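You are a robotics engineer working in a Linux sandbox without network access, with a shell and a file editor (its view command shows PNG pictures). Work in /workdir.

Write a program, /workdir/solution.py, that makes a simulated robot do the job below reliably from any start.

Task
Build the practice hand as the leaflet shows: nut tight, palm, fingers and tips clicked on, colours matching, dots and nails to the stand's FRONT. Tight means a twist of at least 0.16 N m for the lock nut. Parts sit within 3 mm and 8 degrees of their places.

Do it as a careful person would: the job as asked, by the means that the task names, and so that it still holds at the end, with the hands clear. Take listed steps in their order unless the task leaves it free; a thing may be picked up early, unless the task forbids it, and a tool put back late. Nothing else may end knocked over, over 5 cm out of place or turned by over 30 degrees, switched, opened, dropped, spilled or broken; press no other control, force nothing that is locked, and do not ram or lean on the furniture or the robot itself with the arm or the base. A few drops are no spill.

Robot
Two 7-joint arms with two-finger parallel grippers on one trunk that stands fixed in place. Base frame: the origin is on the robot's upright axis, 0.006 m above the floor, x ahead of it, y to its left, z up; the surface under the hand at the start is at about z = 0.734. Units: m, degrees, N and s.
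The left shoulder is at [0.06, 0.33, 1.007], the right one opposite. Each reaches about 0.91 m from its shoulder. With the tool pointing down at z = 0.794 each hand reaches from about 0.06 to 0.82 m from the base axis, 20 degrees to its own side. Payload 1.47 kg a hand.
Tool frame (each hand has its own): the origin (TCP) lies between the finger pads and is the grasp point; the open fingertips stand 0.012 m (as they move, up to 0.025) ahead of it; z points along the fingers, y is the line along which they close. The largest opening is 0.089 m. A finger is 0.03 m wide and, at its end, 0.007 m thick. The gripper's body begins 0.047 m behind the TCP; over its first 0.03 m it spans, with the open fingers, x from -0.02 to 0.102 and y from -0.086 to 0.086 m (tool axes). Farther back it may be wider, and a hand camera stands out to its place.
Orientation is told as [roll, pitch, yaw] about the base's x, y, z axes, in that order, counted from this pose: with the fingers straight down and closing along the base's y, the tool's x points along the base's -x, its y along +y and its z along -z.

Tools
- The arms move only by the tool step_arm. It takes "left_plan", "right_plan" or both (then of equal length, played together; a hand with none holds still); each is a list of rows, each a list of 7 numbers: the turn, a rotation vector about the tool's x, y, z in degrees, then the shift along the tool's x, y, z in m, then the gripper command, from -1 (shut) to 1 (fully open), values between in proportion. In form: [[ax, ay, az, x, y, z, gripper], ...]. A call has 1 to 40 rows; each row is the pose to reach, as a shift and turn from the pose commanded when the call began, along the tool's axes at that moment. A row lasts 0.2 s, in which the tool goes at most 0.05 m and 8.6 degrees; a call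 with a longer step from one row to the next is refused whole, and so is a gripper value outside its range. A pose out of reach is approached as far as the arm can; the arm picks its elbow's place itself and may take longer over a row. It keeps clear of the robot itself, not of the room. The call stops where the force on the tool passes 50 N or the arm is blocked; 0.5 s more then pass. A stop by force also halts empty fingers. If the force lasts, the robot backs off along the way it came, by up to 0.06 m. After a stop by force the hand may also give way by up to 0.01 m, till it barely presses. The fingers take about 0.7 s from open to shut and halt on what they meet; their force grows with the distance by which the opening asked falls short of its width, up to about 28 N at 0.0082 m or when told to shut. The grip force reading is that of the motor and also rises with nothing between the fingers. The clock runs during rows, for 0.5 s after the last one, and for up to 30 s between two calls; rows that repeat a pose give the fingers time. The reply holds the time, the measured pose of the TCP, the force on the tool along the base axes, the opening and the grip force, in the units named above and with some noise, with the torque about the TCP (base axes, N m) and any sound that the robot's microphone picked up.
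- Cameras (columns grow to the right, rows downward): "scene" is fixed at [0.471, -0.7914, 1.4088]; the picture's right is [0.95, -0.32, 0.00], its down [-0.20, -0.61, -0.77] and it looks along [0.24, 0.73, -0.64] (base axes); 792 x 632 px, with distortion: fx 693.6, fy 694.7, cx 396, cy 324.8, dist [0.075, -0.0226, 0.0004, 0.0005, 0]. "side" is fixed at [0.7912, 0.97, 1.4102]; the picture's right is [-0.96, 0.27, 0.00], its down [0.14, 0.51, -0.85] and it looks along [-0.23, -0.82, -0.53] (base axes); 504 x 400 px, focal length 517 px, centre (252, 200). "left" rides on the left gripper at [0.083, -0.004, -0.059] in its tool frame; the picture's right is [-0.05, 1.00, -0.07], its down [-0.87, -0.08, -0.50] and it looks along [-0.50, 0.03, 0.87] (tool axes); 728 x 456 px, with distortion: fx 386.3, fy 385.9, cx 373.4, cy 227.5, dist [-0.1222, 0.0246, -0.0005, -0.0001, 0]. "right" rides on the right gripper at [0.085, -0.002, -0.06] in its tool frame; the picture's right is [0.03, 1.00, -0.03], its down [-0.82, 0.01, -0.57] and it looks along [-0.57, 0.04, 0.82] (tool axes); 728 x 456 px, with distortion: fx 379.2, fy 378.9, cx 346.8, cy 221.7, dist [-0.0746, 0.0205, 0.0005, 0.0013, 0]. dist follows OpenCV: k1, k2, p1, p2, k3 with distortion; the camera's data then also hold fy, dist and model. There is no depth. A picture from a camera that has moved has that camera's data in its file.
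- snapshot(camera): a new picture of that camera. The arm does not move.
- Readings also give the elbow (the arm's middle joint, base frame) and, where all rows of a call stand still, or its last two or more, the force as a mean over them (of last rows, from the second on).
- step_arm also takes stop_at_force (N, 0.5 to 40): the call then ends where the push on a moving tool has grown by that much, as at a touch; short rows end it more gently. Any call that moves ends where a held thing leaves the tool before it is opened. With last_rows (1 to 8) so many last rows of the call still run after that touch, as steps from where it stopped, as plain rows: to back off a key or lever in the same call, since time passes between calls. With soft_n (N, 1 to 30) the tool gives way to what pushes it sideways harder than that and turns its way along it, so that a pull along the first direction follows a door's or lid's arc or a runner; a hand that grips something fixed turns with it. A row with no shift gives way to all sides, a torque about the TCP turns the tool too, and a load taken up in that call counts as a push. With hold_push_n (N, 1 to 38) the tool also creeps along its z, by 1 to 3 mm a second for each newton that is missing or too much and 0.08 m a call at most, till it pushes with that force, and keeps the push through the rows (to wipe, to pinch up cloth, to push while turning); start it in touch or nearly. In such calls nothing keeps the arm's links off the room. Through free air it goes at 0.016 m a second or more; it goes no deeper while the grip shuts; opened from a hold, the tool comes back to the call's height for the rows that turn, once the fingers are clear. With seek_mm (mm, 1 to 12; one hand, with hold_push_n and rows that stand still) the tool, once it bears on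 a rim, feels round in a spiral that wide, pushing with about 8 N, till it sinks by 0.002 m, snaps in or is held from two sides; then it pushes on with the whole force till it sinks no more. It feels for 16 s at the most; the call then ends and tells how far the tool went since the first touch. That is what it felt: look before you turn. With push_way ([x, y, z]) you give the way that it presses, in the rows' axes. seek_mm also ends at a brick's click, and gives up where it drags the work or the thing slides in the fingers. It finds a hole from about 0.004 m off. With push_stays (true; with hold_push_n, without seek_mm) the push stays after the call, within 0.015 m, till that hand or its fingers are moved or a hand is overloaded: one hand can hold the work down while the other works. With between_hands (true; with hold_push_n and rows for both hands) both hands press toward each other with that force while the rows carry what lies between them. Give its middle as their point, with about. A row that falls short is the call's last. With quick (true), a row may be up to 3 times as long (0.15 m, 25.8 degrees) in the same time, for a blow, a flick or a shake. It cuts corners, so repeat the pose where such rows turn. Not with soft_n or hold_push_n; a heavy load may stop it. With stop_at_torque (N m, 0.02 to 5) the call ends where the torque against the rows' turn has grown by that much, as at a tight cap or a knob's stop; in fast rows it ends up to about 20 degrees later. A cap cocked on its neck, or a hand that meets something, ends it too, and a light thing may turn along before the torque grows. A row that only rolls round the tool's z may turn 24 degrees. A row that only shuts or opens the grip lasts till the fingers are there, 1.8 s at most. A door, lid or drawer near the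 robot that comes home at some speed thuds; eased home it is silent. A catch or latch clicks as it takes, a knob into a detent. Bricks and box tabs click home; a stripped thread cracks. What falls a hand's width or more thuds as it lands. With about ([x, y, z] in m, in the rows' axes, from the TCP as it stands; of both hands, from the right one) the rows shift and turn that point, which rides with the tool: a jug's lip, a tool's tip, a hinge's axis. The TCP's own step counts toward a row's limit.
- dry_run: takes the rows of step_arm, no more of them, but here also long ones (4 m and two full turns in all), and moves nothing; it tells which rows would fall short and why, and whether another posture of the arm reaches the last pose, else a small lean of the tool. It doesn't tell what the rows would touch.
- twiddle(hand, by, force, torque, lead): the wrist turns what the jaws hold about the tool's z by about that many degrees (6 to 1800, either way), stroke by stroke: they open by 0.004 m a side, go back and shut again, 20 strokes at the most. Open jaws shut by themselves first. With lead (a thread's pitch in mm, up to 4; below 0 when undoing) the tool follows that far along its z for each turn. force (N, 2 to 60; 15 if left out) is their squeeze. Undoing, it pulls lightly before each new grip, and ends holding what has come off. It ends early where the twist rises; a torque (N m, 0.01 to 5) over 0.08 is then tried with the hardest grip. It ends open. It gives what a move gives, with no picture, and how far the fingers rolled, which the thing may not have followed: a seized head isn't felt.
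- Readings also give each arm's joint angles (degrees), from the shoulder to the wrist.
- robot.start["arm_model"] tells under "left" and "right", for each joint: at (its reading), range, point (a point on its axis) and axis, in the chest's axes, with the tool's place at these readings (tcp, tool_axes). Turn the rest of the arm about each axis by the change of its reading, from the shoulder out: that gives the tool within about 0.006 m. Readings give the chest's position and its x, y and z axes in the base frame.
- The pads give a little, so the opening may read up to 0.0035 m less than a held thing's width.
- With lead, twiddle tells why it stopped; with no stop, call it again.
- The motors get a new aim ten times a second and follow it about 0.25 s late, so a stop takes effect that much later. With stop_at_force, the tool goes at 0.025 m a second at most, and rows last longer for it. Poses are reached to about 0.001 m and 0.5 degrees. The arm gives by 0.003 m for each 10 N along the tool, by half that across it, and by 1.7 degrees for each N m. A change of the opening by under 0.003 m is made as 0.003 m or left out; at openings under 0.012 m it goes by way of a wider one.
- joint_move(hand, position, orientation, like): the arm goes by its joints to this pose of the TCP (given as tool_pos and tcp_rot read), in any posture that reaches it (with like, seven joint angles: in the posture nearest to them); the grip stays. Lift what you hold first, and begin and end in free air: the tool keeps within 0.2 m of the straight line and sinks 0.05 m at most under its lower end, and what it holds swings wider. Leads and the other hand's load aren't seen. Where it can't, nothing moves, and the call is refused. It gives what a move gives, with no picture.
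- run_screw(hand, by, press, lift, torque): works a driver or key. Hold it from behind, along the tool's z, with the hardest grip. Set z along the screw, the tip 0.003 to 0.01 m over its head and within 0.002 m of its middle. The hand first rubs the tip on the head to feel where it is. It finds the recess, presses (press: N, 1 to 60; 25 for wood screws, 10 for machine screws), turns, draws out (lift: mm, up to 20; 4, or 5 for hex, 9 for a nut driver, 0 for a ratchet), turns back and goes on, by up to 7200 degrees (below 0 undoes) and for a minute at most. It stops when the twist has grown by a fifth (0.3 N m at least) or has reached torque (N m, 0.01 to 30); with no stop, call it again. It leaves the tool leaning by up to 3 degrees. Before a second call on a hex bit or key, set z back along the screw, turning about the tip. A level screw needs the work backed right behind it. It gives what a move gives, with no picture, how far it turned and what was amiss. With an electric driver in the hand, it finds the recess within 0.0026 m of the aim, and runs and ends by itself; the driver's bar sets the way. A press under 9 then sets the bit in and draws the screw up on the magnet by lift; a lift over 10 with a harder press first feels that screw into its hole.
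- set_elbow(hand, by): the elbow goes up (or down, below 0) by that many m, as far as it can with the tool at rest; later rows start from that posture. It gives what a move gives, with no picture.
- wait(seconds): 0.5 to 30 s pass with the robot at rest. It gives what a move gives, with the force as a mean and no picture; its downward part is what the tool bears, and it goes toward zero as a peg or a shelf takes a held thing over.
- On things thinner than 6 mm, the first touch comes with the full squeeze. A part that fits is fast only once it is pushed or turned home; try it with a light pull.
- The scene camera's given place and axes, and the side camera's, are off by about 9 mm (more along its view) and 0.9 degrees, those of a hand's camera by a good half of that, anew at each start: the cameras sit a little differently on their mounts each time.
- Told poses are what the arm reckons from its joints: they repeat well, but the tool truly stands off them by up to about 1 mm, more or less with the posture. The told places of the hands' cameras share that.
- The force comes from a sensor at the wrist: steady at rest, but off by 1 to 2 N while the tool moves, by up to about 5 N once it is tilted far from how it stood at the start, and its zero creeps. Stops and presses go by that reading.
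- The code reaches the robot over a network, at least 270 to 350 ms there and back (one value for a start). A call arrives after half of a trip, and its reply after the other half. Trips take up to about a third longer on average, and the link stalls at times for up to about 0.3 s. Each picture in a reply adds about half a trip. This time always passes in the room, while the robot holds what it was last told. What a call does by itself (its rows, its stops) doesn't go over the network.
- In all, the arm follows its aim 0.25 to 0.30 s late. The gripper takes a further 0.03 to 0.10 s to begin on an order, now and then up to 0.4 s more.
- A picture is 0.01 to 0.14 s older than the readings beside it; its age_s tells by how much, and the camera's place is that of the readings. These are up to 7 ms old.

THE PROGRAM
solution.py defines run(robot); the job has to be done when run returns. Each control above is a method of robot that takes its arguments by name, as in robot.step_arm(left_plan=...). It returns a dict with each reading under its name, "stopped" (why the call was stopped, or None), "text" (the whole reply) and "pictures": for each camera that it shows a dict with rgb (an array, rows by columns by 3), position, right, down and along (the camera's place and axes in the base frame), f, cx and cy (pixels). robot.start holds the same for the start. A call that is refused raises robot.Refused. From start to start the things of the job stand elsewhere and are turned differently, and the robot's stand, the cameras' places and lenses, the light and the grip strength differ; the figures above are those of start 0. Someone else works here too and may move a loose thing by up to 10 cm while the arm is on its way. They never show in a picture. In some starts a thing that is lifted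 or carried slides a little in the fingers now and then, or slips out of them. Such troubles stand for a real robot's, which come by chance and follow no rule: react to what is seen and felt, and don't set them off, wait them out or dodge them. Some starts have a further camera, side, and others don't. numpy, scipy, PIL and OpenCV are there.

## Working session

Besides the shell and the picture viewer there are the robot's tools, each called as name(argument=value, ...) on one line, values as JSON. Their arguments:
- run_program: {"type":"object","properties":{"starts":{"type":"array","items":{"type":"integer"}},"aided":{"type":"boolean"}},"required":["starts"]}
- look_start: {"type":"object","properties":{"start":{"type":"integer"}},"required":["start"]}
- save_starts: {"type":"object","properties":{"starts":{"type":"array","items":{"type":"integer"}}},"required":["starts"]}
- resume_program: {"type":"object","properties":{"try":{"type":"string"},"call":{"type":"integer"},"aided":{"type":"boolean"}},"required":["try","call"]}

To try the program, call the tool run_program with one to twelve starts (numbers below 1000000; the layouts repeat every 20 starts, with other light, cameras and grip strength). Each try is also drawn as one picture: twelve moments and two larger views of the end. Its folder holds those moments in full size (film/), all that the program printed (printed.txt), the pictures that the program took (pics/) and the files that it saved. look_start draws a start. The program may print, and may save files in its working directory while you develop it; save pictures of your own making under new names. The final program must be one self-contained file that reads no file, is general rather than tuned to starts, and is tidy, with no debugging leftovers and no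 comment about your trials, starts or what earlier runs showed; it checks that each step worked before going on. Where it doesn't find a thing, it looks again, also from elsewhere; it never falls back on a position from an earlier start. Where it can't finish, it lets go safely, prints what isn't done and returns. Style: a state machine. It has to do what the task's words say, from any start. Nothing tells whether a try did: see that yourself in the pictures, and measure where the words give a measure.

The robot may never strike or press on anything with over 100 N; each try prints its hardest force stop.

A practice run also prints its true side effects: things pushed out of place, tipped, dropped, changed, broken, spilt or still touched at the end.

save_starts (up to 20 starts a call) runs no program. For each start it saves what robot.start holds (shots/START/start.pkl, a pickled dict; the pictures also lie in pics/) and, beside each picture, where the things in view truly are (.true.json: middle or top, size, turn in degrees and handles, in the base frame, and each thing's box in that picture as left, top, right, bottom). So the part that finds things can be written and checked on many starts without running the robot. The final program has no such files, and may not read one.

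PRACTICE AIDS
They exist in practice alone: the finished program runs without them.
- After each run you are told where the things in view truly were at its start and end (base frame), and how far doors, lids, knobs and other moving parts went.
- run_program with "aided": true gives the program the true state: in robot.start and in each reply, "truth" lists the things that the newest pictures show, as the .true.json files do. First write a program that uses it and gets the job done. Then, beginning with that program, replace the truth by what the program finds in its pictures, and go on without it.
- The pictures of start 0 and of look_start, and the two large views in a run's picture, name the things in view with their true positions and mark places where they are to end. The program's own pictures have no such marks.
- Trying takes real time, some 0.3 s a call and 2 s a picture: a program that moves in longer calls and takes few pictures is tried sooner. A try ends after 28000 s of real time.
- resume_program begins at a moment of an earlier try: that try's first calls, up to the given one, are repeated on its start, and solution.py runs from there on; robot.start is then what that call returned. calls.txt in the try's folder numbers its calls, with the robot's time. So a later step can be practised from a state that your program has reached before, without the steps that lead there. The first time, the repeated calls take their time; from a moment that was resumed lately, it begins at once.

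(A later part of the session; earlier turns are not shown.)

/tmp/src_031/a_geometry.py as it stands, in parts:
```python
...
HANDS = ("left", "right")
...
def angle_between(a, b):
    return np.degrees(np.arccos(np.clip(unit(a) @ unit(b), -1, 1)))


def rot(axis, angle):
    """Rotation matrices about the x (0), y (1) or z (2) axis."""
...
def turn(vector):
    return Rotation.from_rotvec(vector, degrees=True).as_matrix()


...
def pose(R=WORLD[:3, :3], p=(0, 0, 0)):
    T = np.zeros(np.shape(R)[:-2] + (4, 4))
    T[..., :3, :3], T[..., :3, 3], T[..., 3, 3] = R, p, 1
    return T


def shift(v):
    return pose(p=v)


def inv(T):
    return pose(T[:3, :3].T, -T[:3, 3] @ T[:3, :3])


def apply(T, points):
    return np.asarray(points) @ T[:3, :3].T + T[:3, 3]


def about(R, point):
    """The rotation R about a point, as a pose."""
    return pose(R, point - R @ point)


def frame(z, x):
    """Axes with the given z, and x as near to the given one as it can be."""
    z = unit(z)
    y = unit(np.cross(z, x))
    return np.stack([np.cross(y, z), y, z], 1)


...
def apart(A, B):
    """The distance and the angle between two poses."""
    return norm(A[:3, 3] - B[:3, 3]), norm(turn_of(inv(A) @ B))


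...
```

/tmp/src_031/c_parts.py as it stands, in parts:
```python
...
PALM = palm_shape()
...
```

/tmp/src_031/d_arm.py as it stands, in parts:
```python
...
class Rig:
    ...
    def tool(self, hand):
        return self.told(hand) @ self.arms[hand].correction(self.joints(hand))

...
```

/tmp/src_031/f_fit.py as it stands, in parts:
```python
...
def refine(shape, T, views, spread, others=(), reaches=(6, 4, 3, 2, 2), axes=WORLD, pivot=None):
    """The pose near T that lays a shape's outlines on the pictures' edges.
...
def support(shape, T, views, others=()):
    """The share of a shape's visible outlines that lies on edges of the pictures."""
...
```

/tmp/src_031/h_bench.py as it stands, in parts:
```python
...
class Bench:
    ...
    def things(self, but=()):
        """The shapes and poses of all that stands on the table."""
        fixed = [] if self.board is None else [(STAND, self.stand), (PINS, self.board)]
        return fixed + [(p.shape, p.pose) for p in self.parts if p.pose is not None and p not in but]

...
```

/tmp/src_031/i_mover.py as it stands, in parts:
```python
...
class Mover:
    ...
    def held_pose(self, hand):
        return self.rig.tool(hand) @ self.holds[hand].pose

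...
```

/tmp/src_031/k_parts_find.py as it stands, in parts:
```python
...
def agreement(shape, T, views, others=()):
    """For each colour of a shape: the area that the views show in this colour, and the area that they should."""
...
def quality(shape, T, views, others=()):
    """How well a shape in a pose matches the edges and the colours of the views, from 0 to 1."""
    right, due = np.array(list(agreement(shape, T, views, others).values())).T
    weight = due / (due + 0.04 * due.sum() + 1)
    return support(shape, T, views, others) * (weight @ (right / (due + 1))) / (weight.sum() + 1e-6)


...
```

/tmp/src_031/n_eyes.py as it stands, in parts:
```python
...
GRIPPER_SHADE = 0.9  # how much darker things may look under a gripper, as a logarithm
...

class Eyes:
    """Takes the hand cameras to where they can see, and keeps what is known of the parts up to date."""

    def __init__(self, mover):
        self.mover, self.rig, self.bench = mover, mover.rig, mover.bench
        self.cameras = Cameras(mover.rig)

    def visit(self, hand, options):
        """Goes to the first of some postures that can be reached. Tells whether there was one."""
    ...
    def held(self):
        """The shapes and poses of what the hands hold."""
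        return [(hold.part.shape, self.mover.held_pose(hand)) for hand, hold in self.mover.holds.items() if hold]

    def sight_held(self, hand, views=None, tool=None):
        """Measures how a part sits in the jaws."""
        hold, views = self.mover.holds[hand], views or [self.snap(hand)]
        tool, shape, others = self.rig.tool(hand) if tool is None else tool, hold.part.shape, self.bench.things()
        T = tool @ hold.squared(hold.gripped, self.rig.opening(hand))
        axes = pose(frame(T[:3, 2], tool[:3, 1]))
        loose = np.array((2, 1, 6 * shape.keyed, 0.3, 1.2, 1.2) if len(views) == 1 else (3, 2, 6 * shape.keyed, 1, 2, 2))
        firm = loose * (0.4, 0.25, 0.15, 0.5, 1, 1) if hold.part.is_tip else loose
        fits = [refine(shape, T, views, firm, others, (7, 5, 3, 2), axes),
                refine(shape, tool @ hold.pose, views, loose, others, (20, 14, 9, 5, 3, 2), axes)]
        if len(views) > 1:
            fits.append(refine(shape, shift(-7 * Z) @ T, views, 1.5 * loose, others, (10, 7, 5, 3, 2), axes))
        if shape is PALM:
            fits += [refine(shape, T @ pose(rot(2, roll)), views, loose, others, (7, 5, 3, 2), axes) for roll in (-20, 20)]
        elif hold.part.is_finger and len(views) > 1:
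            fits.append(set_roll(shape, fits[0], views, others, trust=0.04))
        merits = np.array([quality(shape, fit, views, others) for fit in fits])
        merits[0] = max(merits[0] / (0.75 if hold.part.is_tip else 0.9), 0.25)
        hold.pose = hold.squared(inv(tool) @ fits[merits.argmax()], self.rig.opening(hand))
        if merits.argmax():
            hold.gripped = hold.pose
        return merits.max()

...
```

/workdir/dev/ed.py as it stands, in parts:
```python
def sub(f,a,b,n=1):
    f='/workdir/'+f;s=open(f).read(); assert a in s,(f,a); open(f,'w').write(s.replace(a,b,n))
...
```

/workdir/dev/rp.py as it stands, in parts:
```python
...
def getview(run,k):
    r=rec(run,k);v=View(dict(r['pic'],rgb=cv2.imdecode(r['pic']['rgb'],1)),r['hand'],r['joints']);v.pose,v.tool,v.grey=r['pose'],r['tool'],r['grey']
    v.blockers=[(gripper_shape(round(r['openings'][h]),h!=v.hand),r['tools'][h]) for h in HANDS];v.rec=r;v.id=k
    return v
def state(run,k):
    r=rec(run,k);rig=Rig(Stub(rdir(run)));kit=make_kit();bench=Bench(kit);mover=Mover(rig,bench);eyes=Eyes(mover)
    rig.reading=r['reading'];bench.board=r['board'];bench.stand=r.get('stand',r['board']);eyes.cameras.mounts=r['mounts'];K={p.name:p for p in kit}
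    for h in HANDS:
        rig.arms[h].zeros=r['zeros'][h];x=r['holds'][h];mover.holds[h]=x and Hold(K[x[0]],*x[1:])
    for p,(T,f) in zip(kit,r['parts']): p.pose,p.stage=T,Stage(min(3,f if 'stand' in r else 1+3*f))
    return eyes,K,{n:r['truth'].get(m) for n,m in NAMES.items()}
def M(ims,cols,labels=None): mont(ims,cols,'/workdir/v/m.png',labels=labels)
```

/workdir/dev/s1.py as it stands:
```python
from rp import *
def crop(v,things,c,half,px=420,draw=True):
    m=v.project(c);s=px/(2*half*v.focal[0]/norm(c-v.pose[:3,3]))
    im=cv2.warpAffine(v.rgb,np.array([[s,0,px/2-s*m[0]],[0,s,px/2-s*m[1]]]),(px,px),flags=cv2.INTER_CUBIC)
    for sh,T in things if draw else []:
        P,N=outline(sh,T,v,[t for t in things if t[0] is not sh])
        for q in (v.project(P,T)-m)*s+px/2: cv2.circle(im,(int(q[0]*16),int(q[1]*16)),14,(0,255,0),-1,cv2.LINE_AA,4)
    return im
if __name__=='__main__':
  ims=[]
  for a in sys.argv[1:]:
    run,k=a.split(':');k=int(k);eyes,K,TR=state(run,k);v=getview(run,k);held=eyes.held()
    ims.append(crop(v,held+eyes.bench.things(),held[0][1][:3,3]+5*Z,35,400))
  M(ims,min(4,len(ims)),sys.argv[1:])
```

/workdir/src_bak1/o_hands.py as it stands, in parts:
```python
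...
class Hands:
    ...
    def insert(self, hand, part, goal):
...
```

View /workdir/v/m.png

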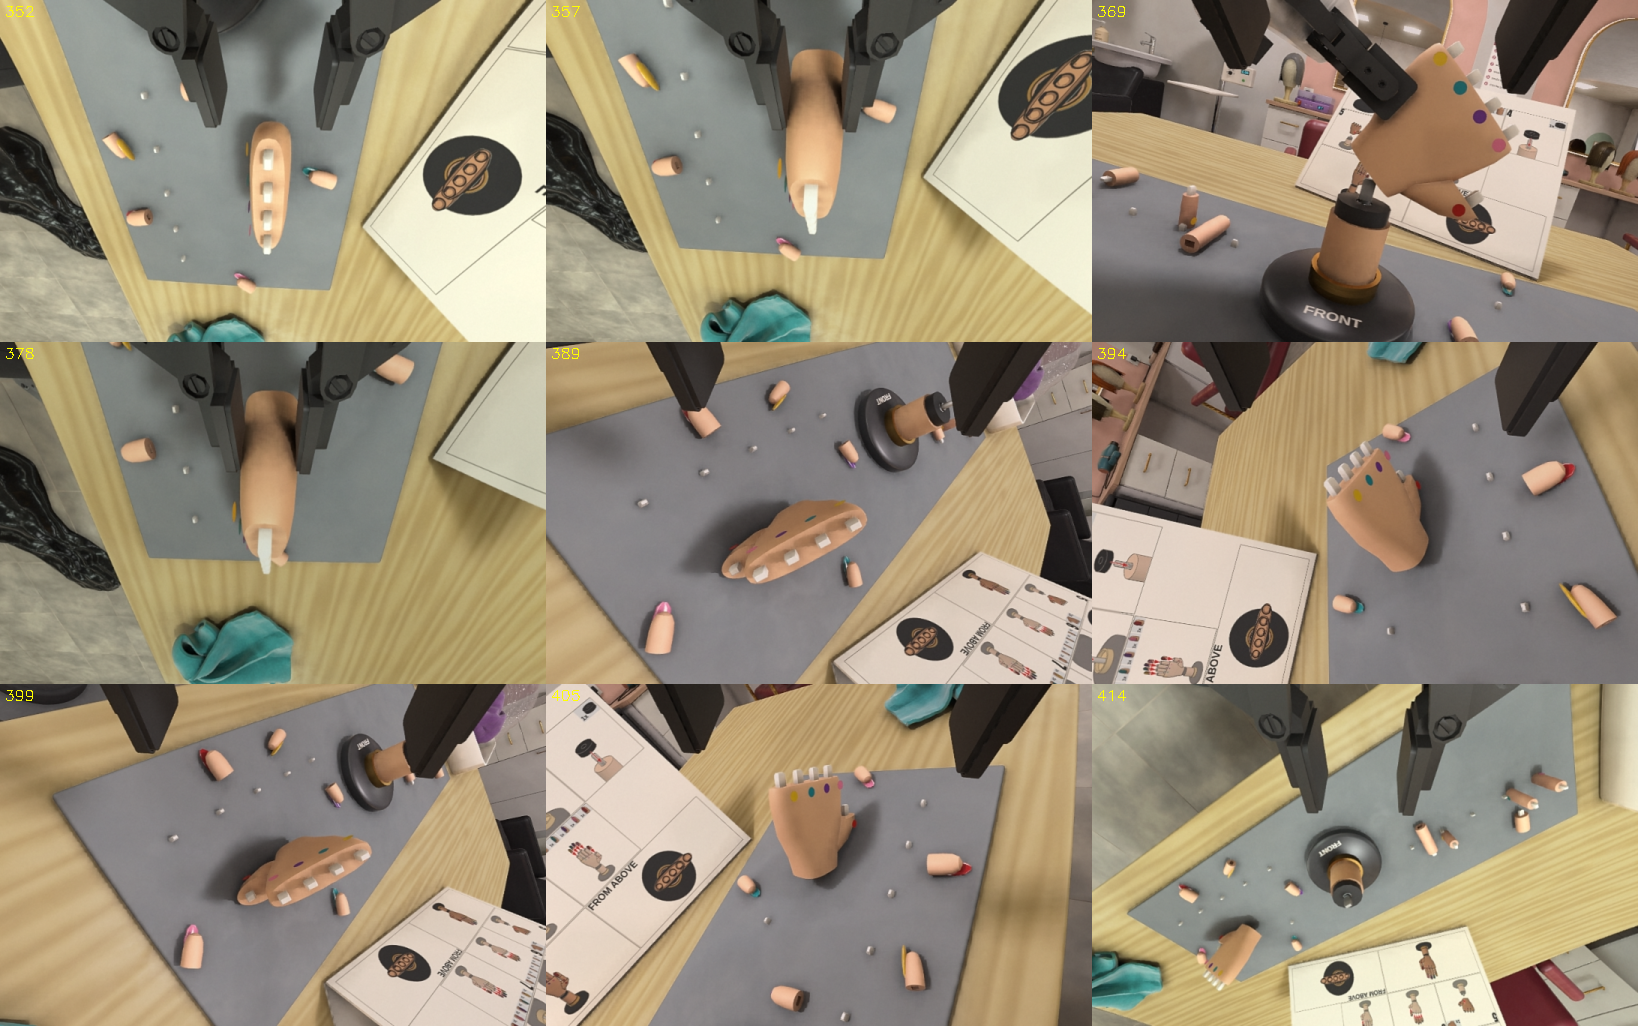

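```bash
cd /workdir; cat src/j_find.py src/k_parts_find.py
```

```text
# ---------------------------------------------------------------- finding the stand

YAWS = np.arange(-180, 180, 0.5)


def grid(xs, ys, z=0.0):
    return np.stack(np.meshgrid(xs, ys, [z]), -1)[:, :, 0].astype(float)


def colours_at(view, points):
    """The colours that a view has at points, and which of them it really shows."""
    pixels = view.project(points)
    at = np.clip(pixels, 0, view.size - 1).astype(int)
    return view.sample(pixels), view.inside(pixels) & view.free[at[..., 1], at[..., 0]]


def dark_discs(views):
    """Likely places of the stand's foot: a dull dark disc within a duller, brighter ring."""
    radius = norm(grid(*[np.arange(-100, 101, 5)] * 2))
    masks = [m.astype(np.float32) / m.sum() for m in ((radius > 30) & (radius < 57), (radius > 68) & (radius < 95))]
    places = np.array([grid(np.arange(350, 1050, 5), np.arange(-600, 700, 5), z) for z in range(730, 795, 8)])
    total, count = np.zeros(places.shape[:3]), np.full(places.shape[:3], 2.0)
    for view, (k, level) in itertools.product(views, enumerate(places)):
        colours, shown = colours_at(view, level)
        light = np.log(colours + 0.05)
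        disc, around = (cv2.filter2D(np.dstack([value * shown, shown]), -1, mask)
                        for value, mask in zip((light.max(-1), np.minimum(light.min(-1), 0.2)), masks))
        weight = np.minimum(disc[..., 1], around[..., 1]) > 0.7
        total[k] += weight * (around[..., 0] / (around[..., 1] + 1e-3) - disc[..., 0] / (disc[..., 1] + 1e-3))
        count[k] += weight
    merit = total / count
    peaks = merit == ndimage.maximum_filter(merit, (19, 21, 21))
    peaks[:, [0, -1]] = peaks[:, :, [0, -1]] = False
    return places[peaks][np.argsort(-merit[peaks])[:8]] - 9 * Z


def lettering(views, foot):
    """For each of the YAWS of the stand, how much the views show of the word FRONT where it would then be."""
    word = np.zeros(len(YAWS))
    for view in views:
        colours, shown = colours_at(view, foot + box(range(-18, 19), (-48, -45, -42), (FOOT_TOP,)) @ rot(2, -YAWS))
        word += abs(np.diff(colours[..., 1].reshape(len(YAWS), -1, 3), axis=1)).mean((1, 2)) * shown.all(1)
    return word


def facing(views, built, stand, others=()):
    """The stand's pose, turned to where the views show the word FRONT, if it can be read in them."""
    ink = cv2.putText(np.zeros((80, 220), np.uint8), "FRONT", (10, 60), cv2.FONT_HERSHEY_SIMPLEX, 2, 255, 7)
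    x, y, width, height = cv2.boundingRect(ink)
    ink = np.pad(cv2.resize(ink[y:y + height, x:x + width], (40, 9), interpolation=cv2.INTER_AREA), 2).ravel()
    word = grid(np.arange(-21.5, 22), np.arange(-37, -50, -1), FOOT_TOP).reshape(-1, 3)
    merit = np.zeros(len(YAWS))
    for view in views:
        foot = refine(built, stand, [view], (0, 0, 0, 3, 3, 0), others, (8, 5, 3, 2))[:3, 3]
        colours, shown = colours_at(view, foot + word @ rot(2, -YAWS))
        light = colours[..., 1] - colours[..., 1].mean(1, keepdims=True)
        merit += np.maximum(unit(light) @ unit(ink - ink.mean()) - 0.55, 0) * shown.all(1)
    return pose(rot(2, YAWS[merit.argmax()]), stand[:3, 3]) if merit.any() else stand


def board_yaw(views, foot):
    """The turn at which the board's rim best follows the pictures, with the word FRONT ahead of the rod."""
    xs, ys = np.arange(-360, 361, 30), np.arange(-110, 131, 30)
    rim = np.array([np.r_[box(xs, np.add(BOARD_Y, (-d, d)), (0,)), box(np.add(BOARD_X, (-d, d)), ys, (0,))] for d in (-9, 9)])
    merit, word = np.zeros(len(YAWS)), lettering(views, foot)
    for view in views:
        colours, shown = colours_at(view, foot + np.einsum("aij,bkj->abki", rot(2, YAWS), rim))
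        merit += (np.minimum(norm((colours[:, 0] - colours[:, 1]) @ CONTRAST), 0.3) * shown.all(1)).sum(1)
    return YAWS[np.argmax(merit * (word >= np.roll(word, len(YAWS) // 2)))]


def find_board(views):
    """The pose of the board, with its origin under the stand's rod, or None."""
    for foot in dark_discs(views):
        T = refine(STAND, shift(foot), views, (0, 0, 0, 9, 9, 9), reaches=(12, 8, 5))
        T = pose(rot(2, board_yaw(views, T[:3, 3])), T[:3, 3])
        T = refine(BOARD, T, views, (0, 0, 2, 5, 5, 5), reaches=(8, 5, 3, 2, 2))
        if min(support(BOARD, T, views), support(STAND, T, views)) > 0.35:
            return T
    return None


def find_stand(views, built, last):
    """The pose of the stand, with what is built on it, after it has left its last pose; or None."""
    for foot in dark_discs(views):
        T = refine(STAND, pose(last[:3, :3], [*foot[:2], last[2, 3]]), views, (0, 0, 0, 9, 9, 0), reaches=(12, 8, 5, 3))
        T = facing(views, STAND, T)
        fits = [refine(built, T @ pose(rot(2, turned)), views, (0, 0, 3, 2, 2, 0), reaches=(6, 3, 2))
                for turned in ((0, -12, 12, -24, 24) if built.marks else (0,))]
        merit, T = max(((support(built, T, views), T) for T in fits), key=itemgetter(0))
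        if merit > 0.3:
            return T
    return None


# ---------------------------------------------------------------- finding the parts

WORK_X, WORK_Y = (-440, 510), (-185, 215)
GOOD_FIT = 0.3
LARGEST_NAIL = 3500  # pixels
STRESS = {"skin": 1, "brass": 1, "black": 1, "white": 1.5, "hole": 1.5}


def balance(views, board):
    """The board's grey as one camera sees it."""
    places = apply(board, grid(range(-370, 371, 10), range(-115, 136, 10)))
    return np.median(np.vstack([np.multiply(colours[shown], view.grey) for view in views
                                for colours, shown in [colours_at(view, places)]]), 0)


def plainness(view, board):
    """How much each pixel looks like the bare board or table that lies behind it, from 0 to 1."""
    around = np.r_[box(range(-400, 480, 8), (-160, -150, 170, 185), (-8,)), box((410, 440, 470), range(-150, 180, 8), (-8,))]
    colours, shown = colours_at(view, apply(board, around))
    red, green, blue = np.log(np.median(colours[shown], 0) + 0.05) if shown.sum() > 8 else np.zeros(3)
    on_board = np.zeros(view.rgb.shape[:2], np.uint8)
    pixels = view.project(grid(np.linspace(*BOARD_X, 40), np.linspace(*BOARD_Y, 15)), board)
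    for cell in np.stack([pixels[:-1, :-1], pixels[1:, :-1], pixels[1:, 1:], pixels[:-1, 1:]], 2).reshape(-1, 4, 2):
        if view.inside(cell, -150).all():
            cv2.fillConvexPoly(on_board, cell.astype(np.int32), 1)
    table = (within(norm(view.tones[..., :2] - [red - green, blue - green]), 0, 0.04, 0.08)
             * within(view.tones[..., 2] - red, -9, 0.1, 0.25))
    grey = within(norm(view.tones[..., :2]), 0, 0.04, 0.05) * within(view.tones[..., 2], -0.2, 0.15, 0.15)
    return np.where(cv2.erode(on_board, None), grey, np.maximum(table, grey))


def spot_pixels(shape, colour, poses, view):
    """Where a shape's spots of one colour show in a view for each pose, and the area that each shows."""
    points, normals, seen = shape.spots[colour]
    R, p = poses[:, :3, :3], poses[:, None, :3, 3]
    eye = unit(((view.pose[:3, 3] - p) @ R)[:, 0] - shape.middle)
    areas = np.maximum(eye @ normals.T - 0.15 * norm(normals), 0) * seen[(eye @ BEARINGS.T).argmax(1)]
    return view.project(points @ R.transpose(0, 2, 1) + p), areas


def agreement(shape, T, views, others=()):
    """For each colour of a shape: the area that the views show in this colour, and the area that they should."""
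    tally = {colour: np.zeros(2) for colour in shape.spots}
    for view, colour in itertools.product(views, shape.spots):
        (pixels,), (areas,) = spot_pixels(shape, colour, T[None], view)
        shown = view.shows(apply(T, shape.spots[colour][0]), others)
        u, v = pixels[shown].round().astype(int).T
        areas = areas[shown] * (view.focal[0] / norm(T[:3, 3] - view.pose[:3, 3])) ** 2
        like = likeness(colour, view.tones[v, u], view.shade)
        tally[colour] += areas @ like, areas @ np.maximum(like, view.legible(colour)[v, u])
    return tally


def quality(shape, T, views, others=()):
    """How well a shape in a pose matches the edges and the colours of the views, from 0 to 1."""
    right, due = np.array(list(agreement(shape, T, views, others).values())).T
    weight = due / (due + 0.04 * due.sum() + 1)
    return support(shape, T, views, others) * (weight @ (right / (due + 1))) / (weight.sum() + 1e-6)


def set_roll(shape, T, views, others, trust=0.0):
    """A finger's pose with its turn about its own axis set right, by its outlines and by where its dot shows or doesn't."""
    def merit(fit):
        seen, due = agreement(shape, fit, views, others)[shape.marks[0].colour]
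        return support(shape, fit, views, others) + 0.25 * (2 * seen - due) / (due + 15) + trust * fit[:3, 0] @ T[:3, 0]
    return max((refine(shape, T @ pose(rot(2, roll)), views, (1, 1, 12, 1, 1, 1), others, (4, 3, 2, 2), T)
                for roll in range(0, 360, 20)), key=merit)


def views_of(views, point, most=5):
    """The nearest of the views that show a point."""
    shown = [view for view in views if view.shows(point[None], margin=3)[0] and view.inside(view.project(point), 12)]
    return sorted(shown, key=lambda view: norm(view.pose[:3, 3] - point))[:most]


class Finder:
    """Looks for parts that rest on the board or the table, in a set of views."""

    def __init__(self, bench, views, least=GOOD_FIT):
        self.bench, self.views, self.least = bench, views, least
        self.things, self.maps = [], {}
        self.plain = {view: plainness(view, bench.board).astype(np.float16) for view in views}

    def evidence(self, view, colour):
        """What each pixel says for (up to 1) or against (down to -1) something new of a colour."""
        if (view, colour) not in self.maps:
            like, plain = likeness(colour, view.tones), self.plain[view].astype(np.float32)
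            if colour not in STRESS:
                patches = ndimage.label(like > 0.2)[0]
                like *= np.bincount(patches.ravel())[patches] < LARGEST_NAIL
            evidence = like * (1 - 0.95 * plain) - (1 - like) * (0.4 + 0.4 * plain) * view.legible(colour)
            known = [thing for thing in self.things if thing[0] is not STAND or colour in ("black", "hole")]
            evidence[view.covered(known, 1) > 0] = -0.05
            evidence[~view.free] = evidence[[0, -1]] = evidence[:, [0, -1]] = 0
            self.maps[view, colour] = evidence.astype(np.float16)
        return self.maps[view, colour]

    def lookup(self, view, colour, pixels):
        u, v = (np.clip(pixels[..., k] + 0.5, 0, view.size[k] - 1).astype(np.int32) for k in (0, 1))
        return self.evidence(view, colour)[v, u].astype(np.float32)

    def clues(self, colour, heights, blur, most):
        """The places on the ground over which the views agree on seeing a colour."""
        places = apply(self.bench.board, grid(np.arange(*WORK_X, 2), np.arange(*WORK_Y, 2)))
        places[..., 2] = self.bench.ground(places)
        merit = np.full(places.shape[:2], -1.0)
        for height in heights:
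            total, count = 0, 0.7
            for view in self.views:
                said = self.lookup(view, colour, view.project(places + height * Z))
                weight = (said != 0) * np.minimum((350 / norm(places - view.pose[:3, 3])) ** 3, 1.5)
                total, count = total + weight * np.maximum(said, -0.15), count + weight
            merit = np.maximum(merit, ndimage.gaussian_filter(total / count, blur / 2))
        peaks = (merit == ndimage.maximum_filter(merit, 11 + int(blur))) & (merit > 0.06)
        return list(places[peaks][np.argsort(-merit[peaks])[:most]])

    def guesses(self, shape, place):
        """Unlike resting poses near a place, each with the area that speaks for it and that area's share."""
        yaws = np.arange(0, 360, 15)
        turns = np.vstack([rot(2, yaws if shape.keyed or tilt == 90 else [0]) @ rot(0, tilt) @ rot(2, roll)
                           for tilt, roll in shape.rests])
        poses = pose(turns, place - turns @ shape.middle * [1, 1, 0] - (turns[:, 2] @ shape.corners.T).min(1)[:, None] * Z)
        steps = grid(*[np.linspace(-1, 1, 9)] * 2).reshape(-1, 3)
        steps = steps[norm(steps) < 1.1] * (9 + 0.25 * shape.radius)
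        merit, ideal = np.zeros((len(poses), len(steps))), np.ones(len(poses))
        views = views_of(self.views, place + 10 * Z, 4)
        for view, colour in itertools.product(views, shape.spots):
            pixels, areas = spot_pixels(shape, colour, poses, view)
            which, spot = np.nonzero(areas)
            moves = (view.project(place + steps + 10 * Z) - view.project(place + 10 * Z)).astype(np.float32)
            said = self.lookup(view, colour, pixels[which, spot, None].astype(np.float32) + moves)
            shares = csr_matrix((areas[which, spot], (which, np.arange(len(which)))), (len(poses), len(which)))
            merit += STRESS.get(colour, 4) / len(views) * (shares @ said)
            ideal += STRESS.get(colour, 4) / len(views) * (shares @ (said[:, len(steps) // 2] != 0))
        poses[:, :3, 3] += steps[merit.argmax(1)]
        merit, kept = merit.max(1), []
        share = merit / ideal
        for k in np.argsort(-merit / np.sqrt(ideal)):
            alike = (poses[k, :3, :3] * poses[kept, :3, :3]).sum(1)[:, 0 if shape is PALM else 2:].min(1)
            if (alike < (0.3 if share.max() > 0.5 else 0.8)).all():
                kept.append(k)
        return [(merit[k], share[k], poses[k]) for k in kept]

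    def leanings(self, shape, T):
        """A guess as it is and, where it lies across the board's edge, also leaning on that."""
        yield T
        corners = apply(T, shape.corners)
        ground = self.bench.ground(corners)
        if np.ptp(ground) > 0:
            slope = np.linalg.lstsq(corners[:, :2] - corners[:, :2].mean(0), ground - ground.mean())[0]
            T = about(turn_onto(Z, np.r_[-unit(slope) * min(norm(slope), 0.25), 1]), corners.mean(0)) @ T
            corners = apply(T, shape.corners)
        gap = (corners[:, 2] - self.bench.ground(corners)).min()
        if np.ptp(ground) > 0 or abs(gap) > 2:
            yield shift(-gap * Z) @ T

    def polish(self, shape, T):
        """A guess fitted to the edges, and its quality; that is less if it doesn't then rest on the ground."""
        views = views_of(self.views, apply(T, shape.middle))
        spread, reach = (7, 7, 12, 4, 4, 3), 2 + shape.radius // 6
        if shape in (PALM, SLEEVE):
            T = refine(shape, T, views[:3], (0, 0, 12, 6, 6, 0), self.things, (2 * reach, 1.5 * reach, reach))
        T = refine(shape, T, views[:3], spread, self.things, (reach, 1 + reach // 2))
        if quality(shape, T, views[:3], self.things) < 0.5 * GOOD_FIT:
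            return 0, T
        fits = [refine(shape, T @ pose(rot(2, roll)), views, spread, self.things, (4, 3, 2)) for roll in (0, 180)[:1 + (shape is PALM)]]
        fit, T = max(((quality(shape, T, views, self.things), T) for T in fits), key=itemgetter(0))
        points = apply(T, shape.cloud)
        return fit / (1 + ((points[:, 2] - self.bench.ground(points)).min() / 7) ** 2), T

    def places_for(self, parts):
        shape = parts[0].shape
        if parts[0].parent is None:
            return self.clues(shape.solids[0].colour, (10,) if shape.height < 20 else (20, 40), 12, 4)
        places = self.clues("skin", (9,), 4, len(parts) + 4)
        for part in parts:
            for solid in part.shape.solids:
                if solid.colour not in STRESS:
                    places += [p for p in self.clues(solid.colour, (3, 9, 15), 1.5, 3)
                               if all(norm(p - known) > 17 for known in places)]
        return places

    def candidates(self, parts, place, hint):
        """The fitted poses that some parts may have at a place, each with the part's number and the quality.

        A hint is the pose that the first part is thought to have.
        """
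        guesses = [self.guesses(part.shape, place) for part in parts]
        top_merit, top_share = np.max([guess[:2] for found in guesses for guess in found], 0)
        for row, (part, found) in enumerate(zip(parts, guesses)):
            starts = [T for merit, share, guess in found if merit >= 0.4 * top_merit and share >= max(0.72 * top_share - 0.05, 0.03)
                      for T in self.leanings(part.shape, guess)]
            if hint is not None and part.is_tip == parts[0].is_tip:
                starts.append(hint)
            yield from ((row, *self.polish(part.shape, T)) for T in starts)

    def assign(self, parts, places=None, hint=None):
        """Gives each of some similar parts the pose that suits it best, no two in one place."""
        self.things, self.maps = self.bench.things(), {}
        heaps, table = [], {}
        for place in places or self.places_for(parts):
            for row, fit, T in self.candidates(parts, place, hint):
                centre = apply(T, parts[row].shape.middle)[:2]
                heap = next((k for k, known in enumerate(heaps) if norm(known - centre) < 15), len(heaps))
                if fit > table.get((row, heap), (self.least,))[0]:
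                    heaps[heap:heap + 1], table[row, heap] = [centre], (fit, T)
        fits = np.array([[table.get((row, heap), (0,))[0] for heap in range(len(heaps))] for row in range(len(parts))])
        for (row, heap), (fit, T) in table.items():
            if hint is not None and parts[row].is_finger and fit > 0.7 * fits.max():
                table[row, heap] = self.polish(parts[row].shape, set_roll(parts[row].shape, T, self.views, self.things))
                fits[row, heap] = table[row, heap][0]
        for row, heap in zip(*linear_sum_assignment(-fits ** 2)):
            if fits[row, heap]:
                parts[row].pose = table[row, heap][1]

    def find(self, parts):
        """Finds what it can of the parts: the large ones first, then the small ones, then those that others distracted from."""
        groups = [[part] for shape in (PALM, SLEEVE, COLLAR, NUT) for part in parts if part.shape is shape]
        groups.append([part for part in parts if part.parent])
        for group in groups * min(len(parts), 2):
            if missing := [part for part in group if part.pose is None]:
                self.assign(missing)

    def leads(self, part):
        """The places that are most worth a closer look for a part that was not found."""
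        self.things, self.maps = self.bench.things(), {}
        return tuple(self.places_for([part]))
```

```bash
cd /workdir; for r in runs/0{2[2-9],3[0-9]}_*; do awk -v R=$r '/^  [0-9]/{n=$1} /^(pick|inspect)/{p=$0} /^sight_held/{ s=$0; sub(/.*err \[/,"",s); sub(/\].*/,"",s); split(s,a," "); e=sqrt(a[1]^2+a[2]^2+a[3]^2); if(e>4.0) print substr(R,7), n, p, $3, "err", int(e), $0}' $r/log.txt | sed -E 's/sight_held.*\] (tilt [0-9.]+).*true/\1 true/; s/inhand.*//' ; done | cut -c1-150
```

```text
23_start215 1181 pick index tip q0.12 err 8 tilt 3.8 true tilt 16 yaw -87.0 
23_start215 1190 pick index tip q0.17 err 9 tilt 1.3 true tilt 13 yaw -76.0 
23_start215 1201 pick index tip q0.11 err 8 tilt 0.8 true tilt 12 yaw -34.0 
24_start202 751 pick thumb tip q0.84 err 4 tilt 2.6 true tilt 2 yaw 94.0 
24_start210 1268 pick ring tip q0.25 err 51 tilt 9.9 true tilt 96 yaw -177.0 
24_start213 485 pick index finger q0.25 err 26 tilt 1.1 true tilt 2 yaw 2.0 
28_start300 824 pick ring finger q0.25 err 17 tilt 88.6 true tilt 92 yaw -69.0 
28_start300 830 pick ring finger q0.25 err 18 tilt 89.9 true tilt 94 yaw -137.0 
28_start304 755 pick middle finger q0.25 err 19 tilt 2.0 true tilt 1 yaw 48.0 
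28_start304 762 pick middle finger q0.33 err 22 tilt 2.0 true tilt 1 yaw -104.0 
28_start304 771 pick middle finger q0.32 err 22 tilt 4.5 true tilt 3 yaw -108.0 
28_start304 782 pick middle finger q0.40 err 21 tilt 3.6 true tilt 2 yaw -124.0 
28_start306 390 pick palm q0.55 err 4 tilt 2.2 true tilt 0 yaw -92.0 
28_start308 627 pick middle finger q0.34 err 11 tilt 88.6 true tilt 92 yaw -145.0 
28_start308 632 pick middle finger q0.25 err 11 tilt 89.5 true tilt 94 yaw -80.0 
31_start514 357 pick palm q0.25 err 34 tilt 1.1 true tilt 40 yaw -87.0 
31_start514 361 pick palm q0.25 err 34 tilt 0.4 true tilt 39 yaw -88.0 
31_start514 369 pick palm q0.25 err 33 tilt 1.0 true tilt 40 yaw -88.0 
31_start514 378 pick palm q0.25 err 35 tilt 1.0 true tilt 41 yaw -87.0 
```

```bash
cd /workdir/dev; cat ed.py; for r in ../runs/0{28,29,31}_*; do grep -h '^sight_held' $r/log.txt; done | awk '{q=substr($3,2)+0; n++; if(q<=0.25)a++; else if(q<0.35)b++; else if(q<0.45)c++} END{print n,a,b,c}'
cat > u1.py <<'E'
from s1 import *
import time
ims=[]
for a in sys.argv[1:]:
    run,k,*two=a.split(':');k=int(k);eyes,K,TR=state(run,k);h=next(h for h in HANDS if eyes.mover.holds[h]);hold=eyes.mover.holds[h];p=hold.part
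    vs=[getview(run,j) for j in ((k-1,k) if two else (k,))]
    for v in vs: v.shade=GRIPPER_SHADE
    t=time.time();q=eyes.sight_held(h,vs);T=eyes.mover.held_pose(h)
    print(a,p.name,'q%.2f'%q,'%.1fs'%(time.time()-t),'err',(apply(T,p.shape.middle)-np.array(TR[p.name]['centre'])*1e3).round(1),round(angle_between(T[:3,2],Z),1),'true',TR[p.name]['tilt'])
    ims.append(crop(vs[-1],eyes.held(),apply(T,p.shape.middle),1.6*p.shape.radius+10,400))
M(ims,min(4,len(ims)),sys.argv[1:])
E
timeout 300 python u1.py 28_300:824 28_300:830 28_304:755 28_304:762 28_304:771:2 28_308:627 28_308:632 31_514:357 31_514:361 31_514:369:2 31_514:378 24_213:485
```

```text
def sub(f,a,b,n=1):
    f='/workdir/'+f;s=open(f).read(); assert a in s,(f,a); open(f,'w').write(s.replace(a,b,n))
def between(f,a,b,new):
    f='/workdir/'+f;s=open(f).read();i=s.index(a);j=s.index(b,i) if b else len(s);open(f,'w').write(s[:i]+new+s[j:])
2586 18 15 23
28_300:824 ring finger q0.25 0.1s err [-15.9  -6.8   0.4] 88.6 true 92
28_300:830 ring finger q0.25 0.1s err [-13.   13.7   0.6] 89.9 true 94
28_304:755 middle finger q0.25 0.1s err [ 0.6 -0.7 19.7] 2.0 true 1
28_304:762 middle finger q0.31 0.1s err [ 0.  -0.2 22.4] 1.9 true 1
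28_304:771:2 middle finger q0.38 0.8s err [-0.8 -0.2 22.3] 1.1 true 3
28_308:627 middle finger q0.35 0.1s err [-6.8  9.7 -0.8] 88.6 true 92
28_308:632 middle finger q0.25 0.1s err [-10.7  -1.9  -1. ] 89.4 true 94
31_514:357 palm q0.25 0.6s err [-1.6 28.  20.7] 1.1 true 40
31_514:361 palm q0.25 0.2s err [-0.8 27.6 20.9] 0.3 true 39
31_514:369:2 palm q0.25 0.6s err [-0.8 26.2 20.6] 1.5 true 40
31_514:378 palm q0.25 0.2s err [-1.  27.1 22.2] 0.1 true 41
24_213:485 index finger q0.25 0.1s err [ 0.8  1.3 26.2] 1.1 true 2
```

View /workdir/v/m.png

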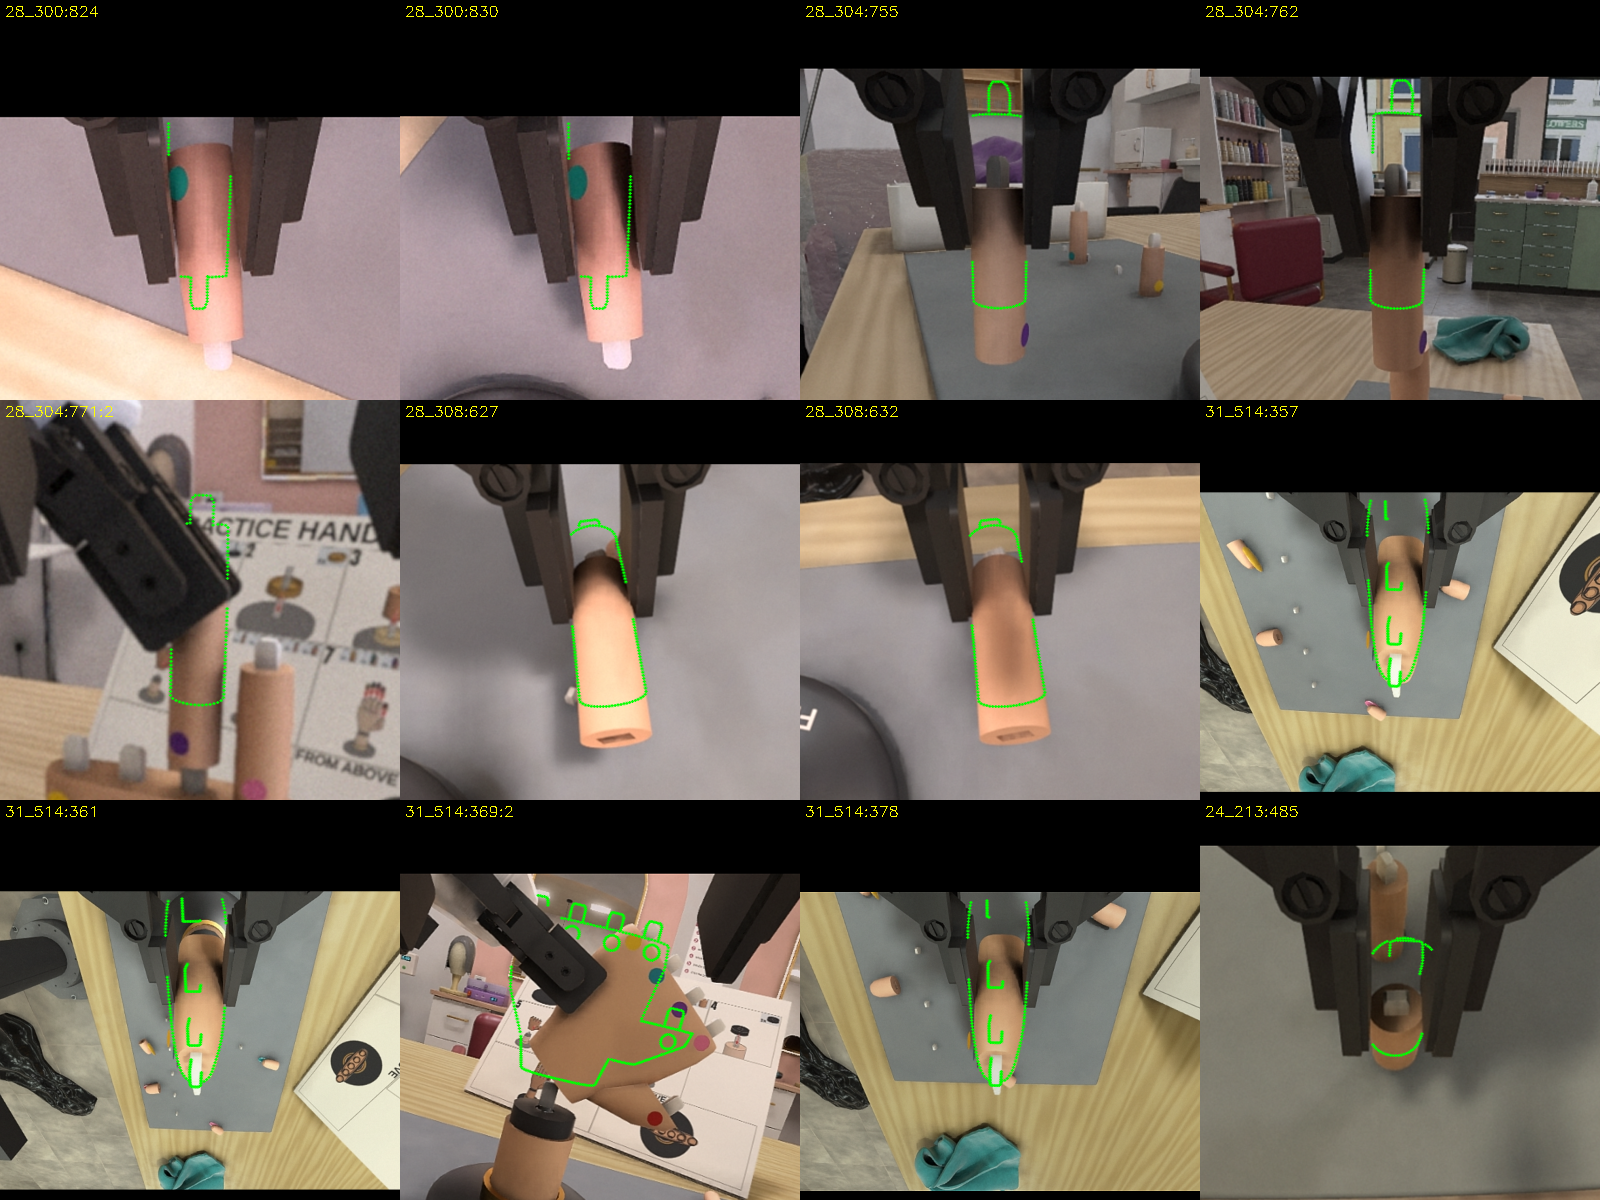

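```bash
cd /workdir/dev; cat > /tmp/p1.py <<'E'
import sys;sys.path.insert(0,'/workdir/dev')
from ed import *
sub('src/n_eyes.py','''class Eyes:''','''def slid_poses(shape, T, tool):
    """Poses into which a held part may have slid or swung from T."""
    swings = range(-60, 61, 15) if shape is PALM else (0,)
    steps = [length * T[:3, 2] for length in range(-32, 33, 8) if shape is not PALM] + [length * tool[:3, 2] for length in (4, 12, 20)]
    return [about(turn(swing * tool[:3, 1]), apply(tool, 15 * Z)) @ shift(step) @ T for swing in swings for step in steps]


class Eyes:''')
sub('src/n_eyes.py','''        merits = np.array([quality(shape, fit, views, others) for fit in fits])
        merits[0]''','''        merits = np.array([quality(shape, fit, views, others) for fit in fits])
        if merits.max() < 0.45 and not hold.part.is_tip:
            far = [refine(shape, P, views, 1.5 * loose, others, (14, 9, 5, 3, 2), axes) for P in slid_poses(shape, T, tool)]
            fits, merits = fits + far, np.r_[merits, [0.75 * quality(shape, fit, views, others) for fit in far]]
        merits[0]''')
E
python /tmp/p1.py; cat data.py | head -20; timeout 500 python u1.py 28_300:824 28_300:830 28_304:755 28_304:762 28_304:771:2 28_308:627 28_308:632 31_514:357 31_514:361 31_514:369:2 31_514:378 24_213:485
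```

```text
import sys,pickle,time,glob,os
for f in sorted(glob.glob('/workdir/src/*.py')): exec(compile(open(f).read(),f,'exec'))
from mont import mont
from truths import truth
np.set_printoptions(precision=2,suppress=True,linewidth=170)
class Replay:
    class Refused(Exception): pass
    def __init__(s,n): s.start=pickle.load(open(f'/workdir/shots/{n}/start.pkl','rb'))
    def snapshot(s,camera): return {'pictures':{camera:s.p}}
RUNS=sorted(glob.glob('/workdir/runs/00[67]_*'),key=lambda r:int(r.split('start')[1]))
def load(run):
    n=int(run.split('start')[1]);r=Replay(n);rig=Rig(r);cams=Cameras(rig);views=[];T=truth(n)
    for p in pickle.load(open(run+'/log.pkl','rb'))[1:]:
        r.p=p;rig.reading=p['read'];views.append(cams.snap(p['cam']))
        for t in p['truth'] or []: T[t['name']]=t
    return n,cams,views,T
def ready(run):
    n,cams,views,T=load(run);cams.mounts,z,_=pickle.load(open(f'/workdir/dev/cal{n}.pkl','rb'))
    for h in HANDS: cams.rig.arms[h].zeros=z[h]
    for v in views: cams.place(v)
28_300:824 ring finger q0.39 0.3s err [0.4 0.8 1.7] 90.4 true 92
28_300:830 ring finger q0.52 0.3s err [0.1 2.  1.1] 92.0 true 94
28_304:755 middle finger q0.62 0.3s err [ 0.1 -0.   0.1] 1.1 true 1
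28_304:762 middle finger q0.55 0.3s err [ 0.7 -0.5  0.3] 1.3 true 1
28_304:771:2 middle finger q0.55 1.3s err [ 0.5  0.4 -0.2] 3.1 true 3
28_308:627 middle finger q0.38 0.3s err [ 0.5 -0.1 -0.8] 92.6 true 92
28_308:632 middle finger q0.42 0.3s err [ 0.4  0.1 -1. ] 93.2 true 94
31_514:357 palm q0.25 1.8s err [-1.6 28.  20.7] 1.1 true 40
31_514:361 palm q0.25 1.6s err [-0.8 27.6 20.9] 0.3 true 39
31_514:369:2 palm q0.25 3.7s err [-0.8 26.2 20.6] 1.5 true 40
31_514:378 palm q0.25 1.5s err [-1.  27.1 22.2] 0.1 true 41
24_213:485 index finger q0.53 0.3s err [ 0.8 -0.5 -3.6] 2.0 true 2
```

```bash
cd /workdir/dev; cat > u2.py <<'E'
from s1 import *
ims=[]
for a in sys.argv[1:]:
    run,k,*two=a.split(':');k=int(k);eyes,K,TR=state(run,k);h=next(h for h in HANDS if eyes.mover.holds[h]);hold=eyes.mover.holds[h];p=hold.part
    vs=[getview(run,j) for j in ((k-1,k) if two else (k,))]
    for v in vs: v.shade=GRIPPER_SHADE
    tool=eyes.rig.tool(h);T=tool@hold.gripped;R=T[:3,:3]@rot(1,40);P=pose(R,np.array(TR['palm']['centre'])*1e3-R@PALM.middle)
    pad=apply(tool,15*Z);print('pad in part',apply(inv(T),pad),apply(inv(P),pad), 'step in tool', (apply(inv(T),pad)-apply(inv(P),pad))@(inv(T)@tool)[:3,:3])
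    axes = pose(frame(T[:3, 2], tool[:3, 1]));oth=eyes.bench.things()
    F=refine(PALM,P,vs,(4,2,6,1,3,3),oth,(14,9,5,3,2),axes);print(quality(PALM,F,vs,oth),support(PALM,F,vs,oth),agreement(PALM,F,vs,oth),apart(F,P))
    for S in slid_poses(PALM,T,tool):
        if apart(S,P)[1]<12:
          for sp,re in (((3,1.5,9,.5,2,2),(14,9,5,3,2)),((8,2,3,.5,6,6),(20,14,9,5,3,2)),((8,2,3,.5,6,6),(28,28,20,20,14,9,5,3,2))):
            G=refine(PALM,S,vs,sp,oth,re,axes);print('  ',np.round(apart(S,P)),np.round(apart(G,P)),round(quality(PALM,G,vs,oth),2))
    ims.append(crop(vs[-1],[(PALM,F)],apply(F,p.shape.middle),1.3*p.shape.radius,500))
M(ims,min(4,len(ims)),sys.argv[1:])
E
timeout 500 python u2.py 31_514:357 31_514:369:2 31_514:378
```

```text
pad in part [ 0.81 -0.   57.19] [-34.9    0.74  42.61] step in tool [30.42  0.74 23.7 ]
0.9028533878992434 0.9192278608558757 {'skin': array([6080.91, 6268.61]), 'white': array([709.19, 709.19]), 'red': array([0., 0.]), 'pink': array([0., 0.]), 'purple': array([0., 0.]), 'teal': array([0., 0.]), 'yellow': array([0., 0.]), 'hole': array([0., 0.])} (np.float64(1.1706353220997894), np.float64(0.8463981141098972))
   [41.  5.] [40.  7.] 0.09
   [41.  5.] [10. 18.] 0.21
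   [41.  5.] [ 7. 20.] 0.32
   [37.  5.] [38. 11.] 0.12
   [37.  5.] [ 8. 23.] 0.16
   [37.  5.] [ 7. 20.] 0.32
   [35.  5.] [34.  9.] 0.05
   [35.  5.] [17. 12.] 0.13
   [35.  5.] [17. 12.] 0.21
   [27. 10.] [21. 12.] 0.09
   [27. 10.] [ 9. 23.] 0.33
   [27. 10.] [ 7. 20.] 0.33
   [23. 10.] [19. 10.] 0.07
   [23. 10.] [15. 13.] 0.2
   [23. 10.] [ 6. 19.] 0.31
   [22. 10.] [17.  6.] 0.08
   [22. 10.] [17. 12.] 0.21
   [22. 10.] [18.  8.] 0.21
pad in part [-1.08  0.12 55.35] [-34.46   0.98  42.91] step in tool [27.16  0.76 23.05]
0.7563285001723971 0.7962486512579066 {'skin': array([23026.58, 23822.25]), 'white': array([1864.99, 2099.59]), 'red': array([140.93, 140.93]), 'pink': array([140.93, 140.93]), 'purple': array([140.93, 140.93]), 'teal': array([140.93, 140.93]), 'yellow': array([140.93, 140.93]), 'hole': array([0., 0.])} (np.float64(0.426313485482297), np.float64(1.4396379744410455))
   [38.  5.] [37.  7.] 0.05
   [38.  5.] [37.  7.] 0.06
   [38.  5.] [27. 14.] 0.07
   [34.  5.] [33.  7.] 0.04
   [34.  5.] [25.  4.] 0.03
   [34.  5.] [24.  7.] 0.05
   [32.  5.] [29.  8.] 0.04
   [32.  5.] [37. 16.] 0.06
   [32.  5.] [37. 19.] 0.07
   [24. 10.] [19. 13.] 0.07
   [24. 10.] [19. 13.] 0.06
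   [24. 10.] [ 5. 17.] 0.13
   [20. 10.] [18. 12.] 0.05
   [20. 10.] [19. 11.] 0.05
   [20. 10.] [20. 22.] 0.08
   [19. 10.] [18. 14.] 0.06
   [19. 10.] [19. 15.] 0.05
   [19. 10.] [16. 19.] 0.1
pad in part [-0.98  0.47 55.81] [-34.97   1.39  44.34] step in tool [26.9   0.53 23.74]
0.8712321349292431 0.8886103329528061 {'skin': array([6123.77, 6295.95]), 'white': array([701.41, 706.72]), 'red': array([0., 0.]), 'pink': array([0., 0.]), 'purple': array([0., 0.]), 'teal': array([0., 0.]), 'yellow': array([0., 0.]), 'hole': array([0., 0.])} (np.float64(2.880157277737551), np.float64(1.6300661455189793))
   [38.  5.] [38.  7.] 0.08
   [38.  5.] [ 8. 23.] 0.29
   [38.  5.] [ 5. 18.] 0.28
   [34.  5.] [34.  9.] 0.08
   [34.  5.] [52.  8.] 0.14
   [34.  5.] [ 4. 16.] 0.23
   [32.  5.] [32. 11.] 0.05
   [32.  5.] [38.  8.] 0.1
   [32.  5.] [37. 13.] 0.1
   [24. 10.] [16. 15.] 0.16
   [24. 10.] [ 8. 23.] 0.3
   [24. 10.] [ 6. 20.] 0.29
   [20. 10.] [10. 15.] 0.13
   [20. 10.] [ 2. 29.] 0.14
   [20. 10.] [ 6. 19.] 0.28
   [18. 10.] [ 6. 12.] 0.22
   [18. 10.] [17. 12.] 0.18
   [18. 10.] [21.  7.] 0.17
```

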